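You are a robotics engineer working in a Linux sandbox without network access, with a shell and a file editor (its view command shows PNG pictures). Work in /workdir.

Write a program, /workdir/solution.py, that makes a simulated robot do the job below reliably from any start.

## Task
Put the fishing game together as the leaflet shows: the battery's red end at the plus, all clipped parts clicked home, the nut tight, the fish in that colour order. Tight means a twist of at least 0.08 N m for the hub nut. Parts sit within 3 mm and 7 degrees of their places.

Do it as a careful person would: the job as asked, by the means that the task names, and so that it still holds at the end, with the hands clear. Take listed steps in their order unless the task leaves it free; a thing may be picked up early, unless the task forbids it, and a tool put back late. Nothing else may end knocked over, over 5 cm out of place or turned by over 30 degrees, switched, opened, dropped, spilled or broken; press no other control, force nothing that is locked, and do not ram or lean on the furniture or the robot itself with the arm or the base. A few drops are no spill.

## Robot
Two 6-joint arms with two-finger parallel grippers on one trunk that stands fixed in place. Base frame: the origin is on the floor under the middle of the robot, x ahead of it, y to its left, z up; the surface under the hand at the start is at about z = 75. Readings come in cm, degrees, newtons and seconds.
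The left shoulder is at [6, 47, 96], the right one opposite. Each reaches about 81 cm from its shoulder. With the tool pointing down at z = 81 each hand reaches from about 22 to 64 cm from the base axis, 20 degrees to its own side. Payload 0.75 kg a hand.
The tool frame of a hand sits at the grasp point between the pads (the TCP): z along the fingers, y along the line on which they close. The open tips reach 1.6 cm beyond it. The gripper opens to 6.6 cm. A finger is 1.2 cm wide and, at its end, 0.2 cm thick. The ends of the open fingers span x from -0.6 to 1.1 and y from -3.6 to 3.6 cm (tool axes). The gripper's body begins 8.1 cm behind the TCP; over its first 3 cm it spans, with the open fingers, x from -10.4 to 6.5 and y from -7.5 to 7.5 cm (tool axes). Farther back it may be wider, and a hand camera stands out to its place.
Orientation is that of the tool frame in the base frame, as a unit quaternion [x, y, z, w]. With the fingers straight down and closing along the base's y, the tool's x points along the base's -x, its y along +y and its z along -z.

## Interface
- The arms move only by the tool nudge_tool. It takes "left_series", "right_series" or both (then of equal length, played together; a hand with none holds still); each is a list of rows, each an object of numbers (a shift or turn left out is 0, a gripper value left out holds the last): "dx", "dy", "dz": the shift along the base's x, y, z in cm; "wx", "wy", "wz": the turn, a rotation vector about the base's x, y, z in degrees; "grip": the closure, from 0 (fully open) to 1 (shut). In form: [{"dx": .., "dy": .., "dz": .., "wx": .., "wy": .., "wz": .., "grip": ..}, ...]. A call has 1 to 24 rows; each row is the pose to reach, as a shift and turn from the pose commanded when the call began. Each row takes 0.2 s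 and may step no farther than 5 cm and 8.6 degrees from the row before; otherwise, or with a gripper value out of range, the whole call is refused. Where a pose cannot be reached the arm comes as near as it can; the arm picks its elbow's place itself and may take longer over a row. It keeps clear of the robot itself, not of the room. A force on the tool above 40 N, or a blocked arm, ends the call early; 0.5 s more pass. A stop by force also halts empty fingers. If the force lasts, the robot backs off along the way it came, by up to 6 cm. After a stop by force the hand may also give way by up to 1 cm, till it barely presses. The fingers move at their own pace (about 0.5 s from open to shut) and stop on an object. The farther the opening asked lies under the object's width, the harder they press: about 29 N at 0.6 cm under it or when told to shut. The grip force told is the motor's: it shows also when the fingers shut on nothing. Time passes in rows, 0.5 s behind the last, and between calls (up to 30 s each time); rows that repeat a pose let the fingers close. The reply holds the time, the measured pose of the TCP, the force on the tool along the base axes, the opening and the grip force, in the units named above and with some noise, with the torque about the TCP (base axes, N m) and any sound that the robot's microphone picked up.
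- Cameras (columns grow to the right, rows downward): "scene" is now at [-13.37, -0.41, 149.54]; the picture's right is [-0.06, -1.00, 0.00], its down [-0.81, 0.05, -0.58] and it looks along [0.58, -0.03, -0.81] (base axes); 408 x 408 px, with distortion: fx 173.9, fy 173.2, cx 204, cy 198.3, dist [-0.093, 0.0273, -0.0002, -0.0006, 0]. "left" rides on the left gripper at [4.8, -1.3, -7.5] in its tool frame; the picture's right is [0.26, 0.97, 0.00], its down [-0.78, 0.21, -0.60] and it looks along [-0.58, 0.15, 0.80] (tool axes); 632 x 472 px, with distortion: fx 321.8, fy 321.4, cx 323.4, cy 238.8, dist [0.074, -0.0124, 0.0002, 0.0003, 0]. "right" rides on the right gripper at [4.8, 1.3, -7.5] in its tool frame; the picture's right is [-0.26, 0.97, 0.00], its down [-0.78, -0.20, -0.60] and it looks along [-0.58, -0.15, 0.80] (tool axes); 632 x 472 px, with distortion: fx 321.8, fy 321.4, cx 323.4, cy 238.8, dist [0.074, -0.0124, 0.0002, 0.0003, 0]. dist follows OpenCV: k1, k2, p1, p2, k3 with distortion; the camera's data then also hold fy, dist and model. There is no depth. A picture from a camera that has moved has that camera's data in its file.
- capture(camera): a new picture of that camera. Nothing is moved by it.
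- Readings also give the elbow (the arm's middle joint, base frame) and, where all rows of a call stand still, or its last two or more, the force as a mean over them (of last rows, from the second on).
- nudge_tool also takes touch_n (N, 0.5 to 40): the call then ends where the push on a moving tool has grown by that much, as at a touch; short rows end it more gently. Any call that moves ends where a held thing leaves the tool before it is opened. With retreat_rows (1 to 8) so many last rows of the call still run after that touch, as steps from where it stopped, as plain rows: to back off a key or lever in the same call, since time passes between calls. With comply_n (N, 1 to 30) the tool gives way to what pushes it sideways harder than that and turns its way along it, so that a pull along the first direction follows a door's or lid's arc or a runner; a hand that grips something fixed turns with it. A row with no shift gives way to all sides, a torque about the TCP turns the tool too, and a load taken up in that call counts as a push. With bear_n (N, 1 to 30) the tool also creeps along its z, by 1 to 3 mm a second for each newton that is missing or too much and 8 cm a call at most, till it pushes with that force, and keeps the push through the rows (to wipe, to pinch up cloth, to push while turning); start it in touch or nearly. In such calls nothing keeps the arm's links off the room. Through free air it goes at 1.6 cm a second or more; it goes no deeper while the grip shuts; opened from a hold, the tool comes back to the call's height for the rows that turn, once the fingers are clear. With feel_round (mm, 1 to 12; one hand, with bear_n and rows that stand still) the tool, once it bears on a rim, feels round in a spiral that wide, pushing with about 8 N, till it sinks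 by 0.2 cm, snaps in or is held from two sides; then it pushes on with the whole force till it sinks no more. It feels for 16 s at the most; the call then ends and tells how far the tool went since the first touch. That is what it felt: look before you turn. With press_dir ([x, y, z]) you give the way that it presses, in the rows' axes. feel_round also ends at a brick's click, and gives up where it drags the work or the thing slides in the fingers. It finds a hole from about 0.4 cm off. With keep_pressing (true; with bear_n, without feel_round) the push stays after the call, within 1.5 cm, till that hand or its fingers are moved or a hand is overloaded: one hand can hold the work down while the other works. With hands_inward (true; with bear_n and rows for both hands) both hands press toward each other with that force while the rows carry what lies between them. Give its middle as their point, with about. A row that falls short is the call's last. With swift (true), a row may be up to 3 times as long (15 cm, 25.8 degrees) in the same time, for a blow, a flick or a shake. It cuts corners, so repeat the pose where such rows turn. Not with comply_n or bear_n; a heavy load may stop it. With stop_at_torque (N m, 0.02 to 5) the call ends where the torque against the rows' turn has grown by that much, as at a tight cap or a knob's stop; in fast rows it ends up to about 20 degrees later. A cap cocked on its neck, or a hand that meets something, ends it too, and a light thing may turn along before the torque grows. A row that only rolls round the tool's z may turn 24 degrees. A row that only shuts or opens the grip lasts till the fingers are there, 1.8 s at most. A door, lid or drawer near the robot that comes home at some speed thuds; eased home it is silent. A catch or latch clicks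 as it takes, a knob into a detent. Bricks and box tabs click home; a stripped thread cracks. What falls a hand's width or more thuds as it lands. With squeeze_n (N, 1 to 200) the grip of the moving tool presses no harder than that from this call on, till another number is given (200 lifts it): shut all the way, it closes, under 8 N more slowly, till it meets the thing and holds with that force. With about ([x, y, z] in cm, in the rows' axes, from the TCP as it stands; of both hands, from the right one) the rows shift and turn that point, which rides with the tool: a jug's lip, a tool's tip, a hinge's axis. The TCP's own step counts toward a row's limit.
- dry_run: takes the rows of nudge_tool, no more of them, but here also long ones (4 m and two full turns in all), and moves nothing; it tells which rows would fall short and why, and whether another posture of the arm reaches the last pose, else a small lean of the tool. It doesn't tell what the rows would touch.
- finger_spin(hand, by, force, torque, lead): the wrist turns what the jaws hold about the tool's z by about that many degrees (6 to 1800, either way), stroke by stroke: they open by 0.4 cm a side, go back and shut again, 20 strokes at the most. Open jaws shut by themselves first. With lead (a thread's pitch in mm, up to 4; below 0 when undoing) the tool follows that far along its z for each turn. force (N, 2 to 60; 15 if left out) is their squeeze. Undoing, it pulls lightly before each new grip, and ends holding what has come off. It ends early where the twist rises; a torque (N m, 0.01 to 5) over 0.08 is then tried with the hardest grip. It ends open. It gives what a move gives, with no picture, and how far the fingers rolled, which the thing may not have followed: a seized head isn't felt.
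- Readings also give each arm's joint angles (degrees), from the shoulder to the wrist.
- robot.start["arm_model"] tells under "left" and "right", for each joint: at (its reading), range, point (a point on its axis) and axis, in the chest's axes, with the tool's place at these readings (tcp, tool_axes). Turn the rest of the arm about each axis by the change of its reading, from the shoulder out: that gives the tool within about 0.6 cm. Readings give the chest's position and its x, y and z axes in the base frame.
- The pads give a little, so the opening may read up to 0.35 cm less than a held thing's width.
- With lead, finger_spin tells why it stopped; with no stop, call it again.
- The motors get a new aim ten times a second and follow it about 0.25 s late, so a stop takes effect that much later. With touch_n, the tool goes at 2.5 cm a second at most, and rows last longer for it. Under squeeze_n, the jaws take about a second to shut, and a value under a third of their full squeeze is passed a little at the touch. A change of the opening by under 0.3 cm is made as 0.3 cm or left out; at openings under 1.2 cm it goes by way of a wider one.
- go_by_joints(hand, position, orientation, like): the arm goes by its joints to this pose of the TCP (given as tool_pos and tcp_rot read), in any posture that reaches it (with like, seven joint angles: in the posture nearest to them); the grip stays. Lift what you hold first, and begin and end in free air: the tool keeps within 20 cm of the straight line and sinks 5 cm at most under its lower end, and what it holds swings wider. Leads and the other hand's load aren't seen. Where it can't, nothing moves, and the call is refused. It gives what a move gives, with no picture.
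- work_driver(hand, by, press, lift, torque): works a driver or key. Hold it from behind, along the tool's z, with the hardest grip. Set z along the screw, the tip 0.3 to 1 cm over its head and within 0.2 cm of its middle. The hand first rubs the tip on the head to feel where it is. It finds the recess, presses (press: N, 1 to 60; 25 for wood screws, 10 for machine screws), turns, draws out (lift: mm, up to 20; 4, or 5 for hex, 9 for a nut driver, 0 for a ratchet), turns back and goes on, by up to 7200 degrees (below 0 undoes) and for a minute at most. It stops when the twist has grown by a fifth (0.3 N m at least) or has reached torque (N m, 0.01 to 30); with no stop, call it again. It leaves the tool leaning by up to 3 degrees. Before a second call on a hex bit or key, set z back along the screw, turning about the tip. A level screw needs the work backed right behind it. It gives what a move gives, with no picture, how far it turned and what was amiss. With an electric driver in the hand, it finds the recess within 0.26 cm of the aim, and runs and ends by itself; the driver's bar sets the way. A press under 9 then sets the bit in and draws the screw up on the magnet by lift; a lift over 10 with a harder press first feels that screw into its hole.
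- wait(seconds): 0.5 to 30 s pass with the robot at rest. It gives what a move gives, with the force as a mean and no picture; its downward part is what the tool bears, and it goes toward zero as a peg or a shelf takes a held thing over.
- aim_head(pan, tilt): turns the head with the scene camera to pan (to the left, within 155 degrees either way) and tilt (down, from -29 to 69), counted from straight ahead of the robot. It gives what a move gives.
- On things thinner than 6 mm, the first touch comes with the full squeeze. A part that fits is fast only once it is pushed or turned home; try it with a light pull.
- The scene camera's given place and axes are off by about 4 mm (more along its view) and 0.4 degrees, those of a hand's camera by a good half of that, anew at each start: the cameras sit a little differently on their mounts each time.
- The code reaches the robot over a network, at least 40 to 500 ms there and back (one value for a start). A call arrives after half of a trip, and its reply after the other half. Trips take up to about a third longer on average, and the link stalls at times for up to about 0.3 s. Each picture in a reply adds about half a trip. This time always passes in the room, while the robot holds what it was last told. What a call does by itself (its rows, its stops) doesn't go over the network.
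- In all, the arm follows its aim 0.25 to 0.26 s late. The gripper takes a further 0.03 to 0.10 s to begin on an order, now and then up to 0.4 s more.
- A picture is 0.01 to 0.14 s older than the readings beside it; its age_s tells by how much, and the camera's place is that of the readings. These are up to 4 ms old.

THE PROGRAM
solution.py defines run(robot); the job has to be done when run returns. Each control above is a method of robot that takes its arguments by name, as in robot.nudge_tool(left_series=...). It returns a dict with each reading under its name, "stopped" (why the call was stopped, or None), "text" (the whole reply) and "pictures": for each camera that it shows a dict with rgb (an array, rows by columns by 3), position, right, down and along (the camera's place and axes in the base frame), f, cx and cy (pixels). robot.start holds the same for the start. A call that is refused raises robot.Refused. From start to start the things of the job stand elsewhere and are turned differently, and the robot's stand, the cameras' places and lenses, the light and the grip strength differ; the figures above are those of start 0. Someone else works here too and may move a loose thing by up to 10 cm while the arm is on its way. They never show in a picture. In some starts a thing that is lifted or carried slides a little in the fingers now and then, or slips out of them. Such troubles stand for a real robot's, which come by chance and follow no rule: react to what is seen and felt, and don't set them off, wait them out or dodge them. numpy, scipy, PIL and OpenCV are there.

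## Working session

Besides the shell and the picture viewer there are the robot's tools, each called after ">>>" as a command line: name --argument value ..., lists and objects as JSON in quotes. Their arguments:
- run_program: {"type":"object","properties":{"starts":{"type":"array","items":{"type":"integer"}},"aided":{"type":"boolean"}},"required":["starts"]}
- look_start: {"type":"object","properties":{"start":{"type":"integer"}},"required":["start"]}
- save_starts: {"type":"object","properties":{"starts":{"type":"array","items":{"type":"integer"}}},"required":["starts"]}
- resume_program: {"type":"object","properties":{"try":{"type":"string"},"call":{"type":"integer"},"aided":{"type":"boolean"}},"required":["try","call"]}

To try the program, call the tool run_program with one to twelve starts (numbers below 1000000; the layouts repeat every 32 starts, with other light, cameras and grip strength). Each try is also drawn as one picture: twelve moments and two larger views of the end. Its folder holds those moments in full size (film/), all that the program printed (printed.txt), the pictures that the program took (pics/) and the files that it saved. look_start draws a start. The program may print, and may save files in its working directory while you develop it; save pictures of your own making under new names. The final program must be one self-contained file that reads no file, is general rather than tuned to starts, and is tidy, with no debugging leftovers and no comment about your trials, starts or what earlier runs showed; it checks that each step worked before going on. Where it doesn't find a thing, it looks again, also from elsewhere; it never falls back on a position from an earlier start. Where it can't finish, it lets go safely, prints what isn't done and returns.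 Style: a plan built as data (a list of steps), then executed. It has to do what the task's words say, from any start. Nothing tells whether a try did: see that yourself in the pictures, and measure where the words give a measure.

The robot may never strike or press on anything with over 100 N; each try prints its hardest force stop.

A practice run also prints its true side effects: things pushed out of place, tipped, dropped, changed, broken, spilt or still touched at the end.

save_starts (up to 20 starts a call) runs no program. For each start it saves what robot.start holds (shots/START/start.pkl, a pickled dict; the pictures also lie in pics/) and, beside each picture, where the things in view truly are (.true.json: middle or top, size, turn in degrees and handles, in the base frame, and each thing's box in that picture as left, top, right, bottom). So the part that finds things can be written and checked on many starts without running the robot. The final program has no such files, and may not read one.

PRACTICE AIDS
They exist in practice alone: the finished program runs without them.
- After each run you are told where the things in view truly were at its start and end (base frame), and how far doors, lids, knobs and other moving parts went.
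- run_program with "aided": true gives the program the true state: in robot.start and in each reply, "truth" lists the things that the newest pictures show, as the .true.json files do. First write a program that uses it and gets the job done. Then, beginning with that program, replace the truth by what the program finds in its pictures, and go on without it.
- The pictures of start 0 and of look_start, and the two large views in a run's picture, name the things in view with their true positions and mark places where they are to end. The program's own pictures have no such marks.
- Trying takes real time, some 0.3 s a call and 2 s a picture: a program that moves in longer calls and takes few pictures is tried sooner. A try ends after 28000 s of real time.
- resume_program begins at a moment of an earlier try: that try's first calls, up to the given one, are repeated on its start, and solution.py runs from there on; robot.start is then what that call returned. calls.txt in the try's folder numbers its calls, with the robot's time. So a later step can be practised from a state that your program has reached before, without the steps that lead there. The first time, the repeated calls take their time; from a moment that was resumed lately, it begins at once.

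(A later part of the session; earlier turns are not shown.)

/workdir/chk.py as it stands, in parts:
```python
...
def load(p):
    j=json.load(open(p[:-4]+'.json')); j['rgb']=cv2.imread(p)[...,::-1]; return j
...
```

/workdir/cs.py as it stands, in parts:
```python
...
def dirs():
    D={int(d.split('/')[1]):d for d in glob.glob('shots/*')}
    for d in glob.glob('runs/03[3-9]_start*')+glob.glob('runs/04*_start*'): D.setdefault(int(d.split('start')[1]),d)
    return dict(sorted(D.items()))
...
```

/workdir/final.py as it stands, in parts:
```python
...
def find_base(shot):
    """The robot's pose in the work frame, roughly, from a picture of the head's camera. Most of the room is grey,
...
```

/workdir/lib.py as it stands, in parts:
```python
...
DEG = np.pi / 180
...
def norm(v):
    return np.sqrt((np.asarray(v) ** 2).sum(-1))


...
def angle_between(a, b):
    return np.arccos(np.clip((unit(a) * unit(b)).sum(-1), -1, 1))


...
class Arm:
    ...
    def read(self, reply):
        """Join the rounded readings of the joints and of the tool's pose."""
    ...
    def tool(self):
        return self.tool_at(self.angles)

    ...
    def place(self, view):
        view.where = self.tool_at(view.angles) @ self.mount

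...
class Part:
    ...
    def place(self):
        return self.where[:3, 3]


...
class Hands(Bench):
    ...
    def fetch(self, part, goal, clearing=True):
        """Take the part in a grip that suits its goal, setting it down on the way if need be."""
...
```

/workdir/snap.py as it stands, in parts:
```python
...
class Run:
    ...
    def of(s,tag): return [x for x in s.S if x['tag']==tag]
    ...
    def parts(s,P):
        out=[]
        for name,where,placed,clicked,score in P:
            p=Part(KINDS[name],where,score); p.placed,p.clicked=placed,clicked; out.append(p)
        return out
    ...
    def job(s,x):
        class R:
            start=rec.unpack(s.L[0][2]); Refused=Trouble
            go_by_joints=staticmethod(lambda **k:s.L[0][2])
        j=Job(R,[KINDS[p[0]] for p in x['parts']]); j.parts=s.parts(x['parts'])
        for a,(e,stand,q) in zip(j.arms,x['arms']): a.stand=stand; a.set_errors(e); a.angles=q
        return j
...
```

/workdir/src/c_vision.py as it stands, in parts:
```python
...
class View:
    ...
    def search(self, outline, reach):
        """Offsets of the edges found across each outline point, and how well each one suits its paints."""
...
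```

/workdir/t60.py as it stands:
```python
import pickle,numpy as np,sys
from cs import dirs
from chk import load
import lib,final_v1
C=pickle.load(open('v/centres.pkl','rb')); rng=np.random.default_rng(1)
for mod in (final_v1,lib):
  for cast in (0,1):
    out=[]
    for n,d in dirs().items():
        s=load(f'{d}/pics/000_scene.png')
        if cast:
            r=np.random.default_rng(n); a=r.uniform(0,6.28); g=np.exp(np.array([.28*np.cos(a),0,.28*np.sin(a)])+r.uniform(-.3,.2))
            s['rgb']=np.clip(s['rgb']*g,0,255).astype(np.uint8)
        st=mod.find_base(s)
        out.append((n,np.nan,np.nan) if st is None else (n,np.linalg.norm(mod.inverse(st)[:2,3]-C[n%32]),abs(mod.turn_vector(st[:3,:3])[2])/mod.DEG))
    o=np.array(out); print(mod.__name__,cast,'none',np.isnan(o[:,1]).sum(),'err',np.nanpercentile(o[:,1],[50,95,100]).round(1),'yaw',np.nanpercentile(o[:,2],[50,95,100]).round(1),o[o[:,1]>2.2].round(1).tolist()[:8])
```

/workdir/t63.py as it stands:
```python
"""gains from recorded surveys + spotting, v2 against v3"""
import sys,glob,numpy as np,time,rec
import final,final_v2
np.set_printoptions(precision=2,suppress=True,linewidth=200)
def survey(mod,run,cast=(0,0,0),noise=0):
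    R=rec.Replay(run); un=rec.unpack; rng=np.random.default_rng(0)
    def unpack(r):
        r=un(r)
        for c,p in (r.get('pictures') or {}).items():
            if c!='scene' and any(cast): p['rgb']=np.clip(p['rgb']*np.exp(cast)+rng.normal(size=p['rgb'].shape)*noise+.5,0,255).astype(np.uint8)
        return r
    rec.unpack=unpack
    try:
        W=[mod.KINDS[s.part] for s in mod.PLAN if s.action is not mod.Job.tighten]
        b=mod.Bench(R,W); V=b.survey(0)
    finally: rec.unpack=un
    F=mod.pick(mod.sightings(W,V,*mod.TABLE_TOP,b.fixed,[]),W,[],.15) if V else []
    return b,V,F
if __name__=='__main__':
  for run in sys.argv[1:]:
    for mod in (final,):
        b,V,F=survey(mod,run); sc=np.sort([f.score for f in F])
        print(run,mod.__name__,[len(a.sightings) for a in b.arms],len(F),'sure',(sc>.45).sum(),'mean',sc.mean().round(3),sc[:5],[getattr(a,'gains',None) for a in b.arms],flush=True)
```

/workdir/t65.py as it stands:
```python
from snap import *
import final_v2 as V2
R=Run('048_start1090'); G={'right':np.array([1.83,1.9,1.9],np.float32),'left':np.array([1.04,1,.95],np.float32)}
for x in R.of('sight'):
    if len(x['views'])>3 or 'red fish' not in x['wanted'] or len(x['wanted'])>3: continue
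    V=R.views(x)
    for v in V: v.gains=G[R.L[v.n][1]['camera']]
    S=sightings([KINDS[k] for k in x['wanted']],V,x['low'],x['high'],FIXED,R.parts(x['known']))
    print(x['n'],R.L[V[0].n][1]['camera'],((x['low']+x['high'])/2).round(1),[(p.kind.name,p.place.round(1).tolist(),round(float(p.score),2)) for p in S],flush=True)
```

```bash
cd /workdir; python3 - <<'E'
import glob,re
rows=[]
for f in sorted(glob.glob('runs/0[2-4]*_start*/log.txt')):
    L=open(f).read().splitlines()
    for i,l in enumerate(L):
        if l.startswith('leg cog'):
            j=i+1; w=None; out=''; ref=''; inh=''
            while j<len(L) and not L[j].startswith(('leg','=====')):
                if 'at part' in L[j] and 'width' in L[j]: w=L[j].strip()[8:]
                if 'refit' in L[j] and not ref: ref=L[j].split('true')[-1][-22:]
                if 'in hand' in L[j] and not inh: inh=re.search(r'\[.*?\]',L[j])[0]
                if 'TROUBLE' in L[j]: out='!!! '+L[j][8:70]
                j+=1
            if w: rows.append((float(w.split()[-1]),f[5:-8].replace('start',''),l[8:].split('cost')[0],l.split('tilt')[1][:5],w,ref.split()[-1],inh,out))
for r in sorted(rows): print(*r[1:])
E
```

```text
036_117 left   29 N [-0.22  0.04 -0.23] width 0.0 t0  !!! the fingers have not got the cog
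035_83 left   19 N [-0.26 -0.04 -0.08] width 2.04 t0 [ 0.03  0.02  0.01  1.13 -0.04 -0.39] 
031_16 left   29 N [-0.15 -0.08  0.05] width 2.05 t0 [-0.16 -0.04  0.01 -0.78 -1.09 -3.62] 
033_10 left   19 N [-0.06 -0.03 -0.03] width 2.05 t0 [-0.27 -0.01 -0.    0.6   0.89  3.55] 
033_7 left   29 N [ 0.   -0.04 -0.08] width 2.05 t0 [ 0.03  0.03 -0.04  1.06 -1.22  0.11] 
034_19 left   18 N [ 0.06 -0.09 -0.04] width 2.05 t0 [-0.04 -0.    0.   -0.31 -0.53 -0.54] 
035_80 left   29 N [-0.21  0.12 -0.14] width 2.05 t0 [-0.33  0.   -0.02 -1.11 -0.65 -1.97] 
035_85 left   20 N [-0.   -0.    0.11] width 2.05 t0 [ 0.04  0.01  0.01  0.32  0.62 -0.32] 
037_131 left   19 ( [-0.17  0.04  0.07] width 2.05 t0 [-0.56 -0.02  0.12  1.21  1.6   4.52] 
037_144 left   29 N [-0.12  0.01 -0.18] width 2.05 t0 [-0.31 -0.02  0.19 -3.6   8.87 -6.13] 
048_1031 left   29 N [0.01 0.02 0.03] width 2.05 t0 [-0.03 -0.   -0.01  0.9   0.26  0.21] 
048_1112 left   27 N [-0.14  0.13 -0.08] width 2.05 t57 [ 0.1  -0.01  0.01 -2.1   1.65 -0.4 ] 
048_1141 left   19 N [-0.05  0.08  0.05] width 2.05 t0  !!! the left arm stopped in row 16 (left hand): the held thing lef
048_1141 right   1 No [-0.07  0.02 -0.04] width 2.05 t0 [-0.07 -0.01  0.   -0.68  0.12  0.11] 
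032_8 left   20 N [-0.03 -0.14 -0.03] width 2.06 t0 [-0.17 -0.04 -0.01 -0.42 -0.47 -3.74] 
034_11 left   29 N [-0.13 -0.08 -0.06] width 2.06 t0 [-0.02 -0.01 -0.02 -0.83  0.38 -4.57] 
034_14 left   28 N [-0.08  0.07 -0.03] width 2.06 t0 [ 0.05 -0.01 -0.09 -3.07 -0.13 -1.52] 
034_17 left   18 N [-0.05  0.03 -0.16] width 2.06 t0 [-0.03  0.01 -0.01  0.44 -0.49 -0.41] 
034_21 left   19 N [-0.16  0.06  0.01] width 2.06 t0 [-0.44  0.   -0.    1.64  0.89  5.65] 
036_103 left   29 N [-0.03 -0.11 -0.  ] width 2.06 t0 [-0.03  0.01 -0.01  0.41 -1.02 -0.42] 
036_115 left   18 N [-0.04 -0.03 -0.04] width 2.06 t0 [ 0.01 -0.01 -0.    0.06 -1.6  -0.06] 
033_1 left   1 No [0.08 0.07 0.01] width 2.07 t0 [-0.01  0.    0.01  0.75  0.75 -0.05] 
036_111 left   1 (a [ 0.01 -0.06 -0.02] width 2.07 t0 [-0.05 -0.01  0.01 -0.17 -1.49  0.11] 
036_117 left   19 N [-0.1   0.04 -0.02] width 2.07 t0 [-0.19  0.01  0.03 -1.03 -0.67 -7.62] 
037_130 left   1 (a [-0.02 -0.06  0.06] width 2.07 t0 [ 0.01  0.01  0.01  0.47 -1.15 -0.03] 
037_149 left   20 N [ 0.    0.03 -0.02] width 2.07 t0 [ 0.    0.01 -0.01  0.05 -0.74  0.06] 
048_1091 left   18 ( [-0.16  0.06 -0.06] width 2.07 t0 [ 0.05 -0.02 -0.18 -0.34 -0.83 -0.25] 
032_20 right   49 N [-0.01  0.01 -0.04] width 2.08 t90 [-0.07  0.05 -0.02  7.83  0.01 -2.8 ] 
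035_84 right   50 N [-0.05 -0.09 -0.21] width 2.08 t90 [ 0.46  0.03  0.23  3.84 -2.64 -5.28] 
036_106 left   18 N [-0.07 -0.03 -0.  ] width 2.08 t0  !!! the left arm stopped in row 6 (left hand): the held thing left
036_106 left   19 N [-0.15  0.19 -0.01] width 2.08 t0 [ 0.04 -0.    0.01 -0.28  0.51 -0.22] 
037_135 left   28 N [ 0.1  -0.01  0.07] width 2.08 t0 [-0.03 -0.    0.   -0.46 -1.1   0.23] 
036_98 right   0 No [-0.05 -0.23 -0.24] width 2.09 t0 [-0.14 -0.   -0.02  0.3  -0.79  1.29] 
048_1091 right   10 N [-0.1  -0.09 -0.08] width 2.09 t0 [-0.04  0.   -0.01 -0.47 -0.13 -1.53] 
031_5 left   39 N [-0.13  0.15 -0.01] width 2.1 t58 [ 0.03 -0.02  0.01 -1.72 -1.4  -3.74] 
037_132 left   9 (a [-0.14  0.14 -0.15] width 2.1 t0 [ 0.07  0.02  0.02 -1.29  1.23  5.53] 
034_15 left   1 (a [-0.18 -0.01 -0.12] width 2.11 t0 [ 0.04  0.    0.01 -0.5  -2.02 -0.57] 
034_6 left   9 No [-0.06  0.04  0.  ] width 2.11 t0 [ 0.01 -0.01  0.02  0.06 -0.82 -0.91] 
035_66 right   1 No [-0.17 -0.18 -0.34] width 2.11 t0 [-0.17 -0.01 -0.05  0.31 -2.4  -1.46] 
035_82 left   1 No [-0.23  0.1  -0.09] width 2.11 t0 [-0.12  0.01 -0.01  0.09 -0.45 -0.96] 
035_84 left   22 ( [-0.12 -0.06  0.06] width 2.11 t131 [ 0.06  0.02 -0.02 -2.48 -0.15  1.34] 
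036_111 right   1 No [-0.03 -0.08 -0.03] width 2.11 t0 [-0.02  0.    0.01 -0.28  2.17  0.96] 
048_1082 right   10 N [-0.1   0.05 -0.08] width 2.11 t0 [-0.    0.    0.01 -0.92  1.38  0.62] 
048_1146 right   10 N [0.02 0.16 0.1 ] width 2.11 t0 [-0.03 -0.   -0.02 -0.67  0.36  0.81] 
037_131 right   11 N [-0.09 -0.07 -0.03] width 2.12 t0 [-0.02 -0.01 -0.03  0.29 -0.86 -1.19] 
037_146 left   2 No [-0.06 -0.02 -0.01] width 2.12 t0 [-0.11 -0.    0.01  0.77  1.88 -0.41] 
032_20 left   22 ( [-0.09 -0.1   0.05] width 2.14 t131 [-0.12  0.05 -0.04  0.28  1.65 -0.73] !!! the cog is not where it should be
048_1064 left   19 N [-0.11  0.03 -0.06] width 2.16 t0 [-0.02  0.04 -0.02  0.17 -1.74  1.6 ] !!! the left arm stopped in row 2 (left hand): the held thing left
031_2 left   1 (a [-0.17  0.09  0.02] width 2.17 t0 [-0.02 -0.    0.01 -0.28 -1.19  0.25] 
032_5 left   41 N [0.04 0.03 0.09] width 2.17 t58 [ 0.01 -0.02  0.02 -1.7  -1.19 -1.96] 
035_77 left   1 No [-0.11 -0.02 -0.06] width 2.17 t0 [-0.03  0.    0.    0.04  1.66  0.52] 
036_100 left   29 N [-0.02 -0.03  0.04] width 2.17 t0 [-0.02  0.01 -0.02  0.36 -1.36 -0.14] 
036_108 left   29 N [ 0.07 -0.05  0.06] width 2.17 t0 [ 0.08 -0.   -0.02  0.5  -0.92  0.09] 
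037_141 left   1 No [ 0.04 -0.05  0.  ] width 2.17 t0 [-0.07  0.02  0.01 -1.01  0.56  0.45] 
048_1090 left   2 (a [-0.02 -0.05 -0.02] width 2.17 t0 [-0.06 -0.01 -0.01  0.08  0.18  0.95] 
032_0 left   29 N [-0.16 -0.01 -0.05] width 2.18 t0 [-0.01  0.02 -0.02  0.25 -1.03 -0.88] 
033_4 left   29 N [-0.05  0.1  -0.07] width 2.18 t0 [-0.07 -0.01 -0.03 -0.18 -1.08  0.29] 
033_50 left   1 No [-0.16  0.14 -0.04] width 2.18 t0 [-0.12 -0.    0.02 -0.23  2.45 -0.86] 
034_12 left   29 N [0.11 0.03 0.09] width 2.18 t0 [-0.08  0.01 -0.02  0.7  -0.08  0.44] 
035_66 left   1 (a [-0.08 -0.06  0.07] width 2.18 t0 [ 0.02  0.04 -0.01 -0.18 -1.63  0.62] 
035_78 left   29 N [ 0.1  -0.04 -0.11] width 2.18 t0 [ 0.06 -0.01 -0.11 -2.51  5.05 -2.59] 
037_129 left   1 No [ 0.02  0.03 -0.07] width 2.18 t0 [-0.    0.01  0.01 -0.57  2.01  1.38] 
037_132 right   10 N [ 0.   -0.15 -0.09] width 2.18 t0 [-0.06  0.01 -0.02 -0.43  0.74 -0.5 ] 
048_1146 left   34 ( [-0.21  0.1  -0.02] width 2.18 t62 [ 0.02 -0.02 -0.   -1.74 -1.11 -2.73] 
048_164 left   29 N [-0.17  0.04  0.  ] width 2.18 t0 [ 0.02 -0.   -0.    0.07 -1.01  0.15] 
037_130 right   1 No [ 0.11 -0.02 -0.02] width 2.19 t0 [ 0.02 -0.   -0.01  0.13  1.91  0.08] 
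048_1082 left   37 ( [-0.06  0.18 -0.16] width 2.19 t66 [ 0.02 -0.03  0.05 -3.58  2.51 -5.93] 
031_2 right   0 No [0.09 0.07 0.18] width 2.2 t0 [ 0.01  0.    0.   -0.03  1.27 -0.07] 
032_18 left   1 No [-0.04 -0.    0.03] width 2.2 t0 [-0.03 -0.01  0.02  0.34  1.07 -0.15] 
033_3 left   19 ( [ 0.06  0.04 -0.04] width 2.2 t0 [-0.02  0.   -0.02 -0.02 -1.57 -0.01] 
033_3 right   9 No [0.08 0.12 0.11] width 2.2 t0 [-0.    0.    0.   -0.12  0.6   0.09] 
033_32 left   30 N [-0.18  0.02  0.07] width 2.2 t0 [ 0.03 -0.01 -0.01  0.54  0.25  0.18] 
033_37 left   40 N [-0.    0.01  0.02] width 2.2 t58 [-0.   -0.    0.01 -0.14  4.55 -0.63] 
034_9 left   29 N [0.05 0.02 0.04] width 2.2 t0 [-0.04  0.01 -0.02 -0.67  3.22 -0.41] 
036_98 left   1 (a [0.08 0.13 0.06] width 2.2 t0 [ 0.03  0.04 -0.01  0.36  1.98  0.58] 
037_136 left   18 N [0.1  0.01 0.08] width 2.2 t0 [ 0.04  0.02  0.    0.33 -1.25  0.01] 
048_1093 left   40 N [-0.07  0.    0.07] width 2.2 t58 [-0.02  0.04  0.1   4.23  4.49  0.81] 
048_1115 left   18 N [-0.06  0.03  0.04] width 2.2 t0 [ 0.02 -0.01 -0.01  0.85 -0.38  0.03] 
032_16 left   29 N [-0.14  0.09  0.17] width 2.21 t0 [-0.05 -0.   -0.01  0.13 -1.86  0.12] 
034_13 left   1 No [-0.17  0.08  0.  ] width 2.21 t0 [-0.05  0.    0.    0.02  1.95  0.3 ] 
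034_15 right   0 No [-0.14 -0.12 -0.04] width 2.21 t0 [-0.01  0.01  0.01 -0.31 -0.12 -0.6 ] 
035_72 left   19 N [ 0.01  0.02 -0.17] width 2.21 t0 [-0.02  0.02 -0.03 -0.15 -0.37  0.01] 
036_72 left   19 N [-0.21 -0.03 -0.06] width 2.21 t0 [-0.01  0.01 -0.03 -1.31  0.07  0.43] 
048_1072 left   29 N [-0.2   0.1  -0.08] width 2.21 t0 [-0.04 -0.   -0.01 -0.25 -1.37  0.33] 
048_1090 right   0 No [-0.02  0.05 -0.06] width 2.21 t0 [-0.01 -0.02 -0.02  0.41  0.67  0.3 ] 
032_20 right   50 ( [ 0.   -0.08 -0.15] width 2.22 t180 [-0.06  0.01 -0.02 -0.26 -0.15  0.58] 
035_69 left   40 N [0.06 0.06 0.  ] width 2.22 t58 [-0.03  0.    0.02  1.07 -0.26 -1.57] 
```

```bash
cd /workdir; cat > t68.py <<'E'
from snap import *
import time,io
R=Run('048_start1064')
for x in [x for x in R.of('fetch') if x['parts'][x['part']][0]=='cog'][1:4]:
    j=R.job(x); part=j.parts[x['part']]; lib.LOG=io.StringIO()
    def take(p,leg): print('  take',p.kind.name,p.place.round(1),leg.arm.name,'tilt',round(angle_between(leg.tool[:3,2],-Z)/DEG),'stop',None if leg.stop is None else leg.stop[:3,3].round(1)); leg.arm.load=p
    def set_down(arm,stop): print('  down',arm.load.kind.name,stop[:3,3].round(1)); arm.load.where=stop
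    j.take,j.set_down=take,set_down; t=time.process_time()
    try: j.fetch(part,x['goal']); print('ok',round(time.process_time()-t,1))
    except Trouble as e: print(e,round(time.process_time()-t,1))
E
OPENBLAS_NUM_THREADS=1 timeout 500 python3 t68.py & OPENBLAS_NUM_THREADS=1 timeout 500 python3 t65.py > v/o1.txt; wait; cat v/o1.txt
```

```text
  take white fish [  6.6 -19.    3.1] right tilt 11 stop None
  down white fish [-13.   -3.    3.1]
  take cog [ 16.2 -17.6   0.6] right tilt 40 stop None
ok 22.8
  take white fish [  6.6 -19.    3.1] right tilt 11 stop None
  down white fish [-13.   -3.    3.1]
  take white fish [ 11.  -24.6   3.1] right tilt 20 stop None
  down white fish [-13.    1.    3.1]
  take cog [ 16.3 -17.6   0.6] right tilt 41 stop None
ok 32.6
  take white fish [  6.6 -19.    3.1] right tilt 11 stop None
  down white fish [-13.   -3.    3.1]
  take white fish [ 11.  -24.6   3.1] right tilt 20 stop None
  down white fish [-13.    1.    3.1]
  take cog [ 16.3 -17.6   0.6] right tilt 41 stop None
ok 31.9
105 right [  6.6 -24.6   3.5] [('red fish', [6.7, -24.6, 3.1], 0.54), ('red fish', [2.2, -30.1, 3.3], 0.38), ('red fish', [10.7, -24.7, 4.3], 0.04), ('yellow fish', [6.7, -30.1, 3.2], 0.48)]
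111 right [ 16.9 -33.8   2.1] [('yellow fish', [16.9, -33.7, 1.8], 0.48)]
117 right [ 17.  -19.3   1.3] [('red fish', [16.7, -19.2, 1.3], 0.33)]
186 right [ 17.  -19.3   1.3] [('red fish', [16.7, -19.2, 1.2], 0.31)]
255 right [ 17.  -19.3   1.3] [('red fish', [16.8, -19.2, 1.2], 0.3)]
913 right [ 17.  -19.3   1.3] [('red fish', [16.8, -19.2, 1.3], 0.31)]
982 right [ 17.  -19.3   1.3] [('red fish', [16.8, -19.2, 1.2], 0.31)]
1051 right [ 17.  -19.3   1.3] [('red fish', [16.8, -19.2, 1.2], 0.3)]
```

```bash
cd /workdir; export OPENBLAS_NUM_THREADS=1; sed -i 's/import lib,final_v1/import final,final_v2/; s/for mod in (final_v1,lib)/for mod in (final_v2,final)/; s/r.uniform(-.3,.2)/r.uniform(-.9,.3)/' t60.py
cat > t69.py <<'E'
from t63 import *
for run in sys.argv[1:]:
    b0,V0,F0=survey(final_v2,run); print(run,'v2',len(F0),'sure',sum(f.score>.45 for f in F0),np.mean([f.score for f in F0]).round(3),flush=True)
    for cast,noise in (((0,0,0),0),((-1.05,-.85,-.7),2),((.2,0,-.2),0)):
        b,V,F=survey(final,run,cast,noise)
        good=sum(any(f.kind.name==g.kind.name and np.linalg.norm(f.place-g.place)<.3 for g in F0) for f in F)
        print('   ',cast,[len(a.sightings) for a in b.arms],f'same {good}/{len(F)} sure',sum(f.score>.45 for f in F),np.mean([f.score for f in F]).round(3),min(f.score for f in F).round(2),flush=True)
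E
(timeout 570 python3 t60.py > v/o1.txt 2>&1 &); timeout 570 python3 t69.py 037_start130 037_start141 036_start100 037_start149; cat v/o1.txt
```

```text
037_start130 v2 17 sure 15 0.513
    (0, 0, 0) [12, 14] same 17/17 sure 14 0.5 0.32
    (-1.05, -0.85, -0.7) [12, 14] same 17/17 sure 14 0.493 0.34
    (0.2, 0, -0.2) [12, 14] same 14/15 sure 4 0.363 0.16
037_start141 v2 16 sure 10 0.493
    (0, 0, 0) [13, 14] same 16/16 sure 9 0.487 0.39
    (-1.05, -0.85, -0.7) [13, 14] same 16/16 sure 8 0.463 0.37
    (0.2, 0, -0.2) [13, 14] same 15/16 sure 7 0.447 0.32
036_start100 v2 17 sure 16 0.591
    (0, 0, 0) [12, 13] same 17/17 sure 16 0.588 0.43
    (-1.05, -0.85, -0.7) [12, 13] same 17/17 sure 15 0.561 0.41
    (0.2, 0, -0.2) [12, 13] same 17/17 sure 15 0.536 0.32
037_start149 v2 17 sure 16 0.555
    (0, 0, 0) [12, 13] same 17/17 sure 16 0.55 0.42
    (-1.05, -0.85, -0.7) [12, 13] same 17/17 sure 15 0.53 0.41
    (0.2, 0, -0.2) [12, 13] same 17/17 sure 14 0.508 0.24
final_v2 0 none 0 err [0.6 1.3 1.9] yaw [0. 3. 3.] []
final_v2 1 none 4 err [0.6 1.3 1.9] yaw [0. 3. 6.] []
final 0 none 0 err [0.6 1.3 1.9] yaw [0. 3. 3.] []
final 1 none 4 err [0.6 1.3 1.9] yaw [0. 3. 3.] []
```

```bash
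cd /workdir; export OPENBLAS_NUM_THREADS=1; cat > t70.py <<'E'
import pickle,numpy as np,cv2
from cs import dirs
from chk import load
import final as mod
ims=[]
for n,d in dirs().items():
    s=load(f'{d}/pics/000_scene.png')
    r=np.random.default_rng(n); a=r.uniform(0,6.28); g=np.exp(np.array([.28*np.cos(a),0,.28*np.sin(a)])+r.uniform(-.9,.3))
    s['rgb']=np.clip(s['rgb']*g,0,255).astype(np.uint8)
    if mod.find_base(s) is None: print(n,g.round(2)); ims.append(s['rgb'][:,:,::-1])
cv2.imwrite('v/a.png',np.hstack(ims))
E
python3 t70.py
```

```text
8 [1.17 1.33 1.7 ]
1070 [1.37 1.31 1.73]
1133 [1.05 1.35 1.53]
1146 [1.   1.27 1.47]
```

View /workdir/v/a.png

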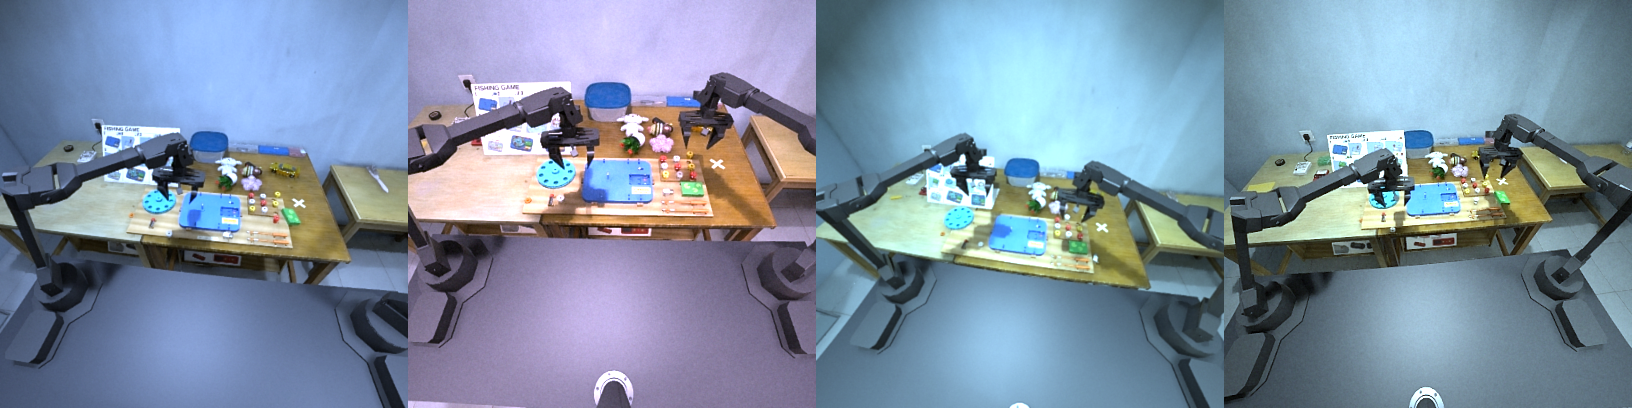

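```bash
cd /workdir; python3 build.py; cp final.py final_v3.py; cp final.py solution.py; grep -n -E "open\(|import " solution.py; python3 -c "import solution; print(len(solution.PLAN))"
```

```text
7:import itertools
8:from collections import Counter, namedtuple
9:from functools import cached_property, lru_cache
11:import cv2
12:import numpy as np
13:from scipy.ndimage import gaussian_filter, maximum_filter
14:from scipy.optimize import least_squares
15:from scipy.spatial import ConvexHull
16:from scipy.spatial.transform import Rotation
18
```

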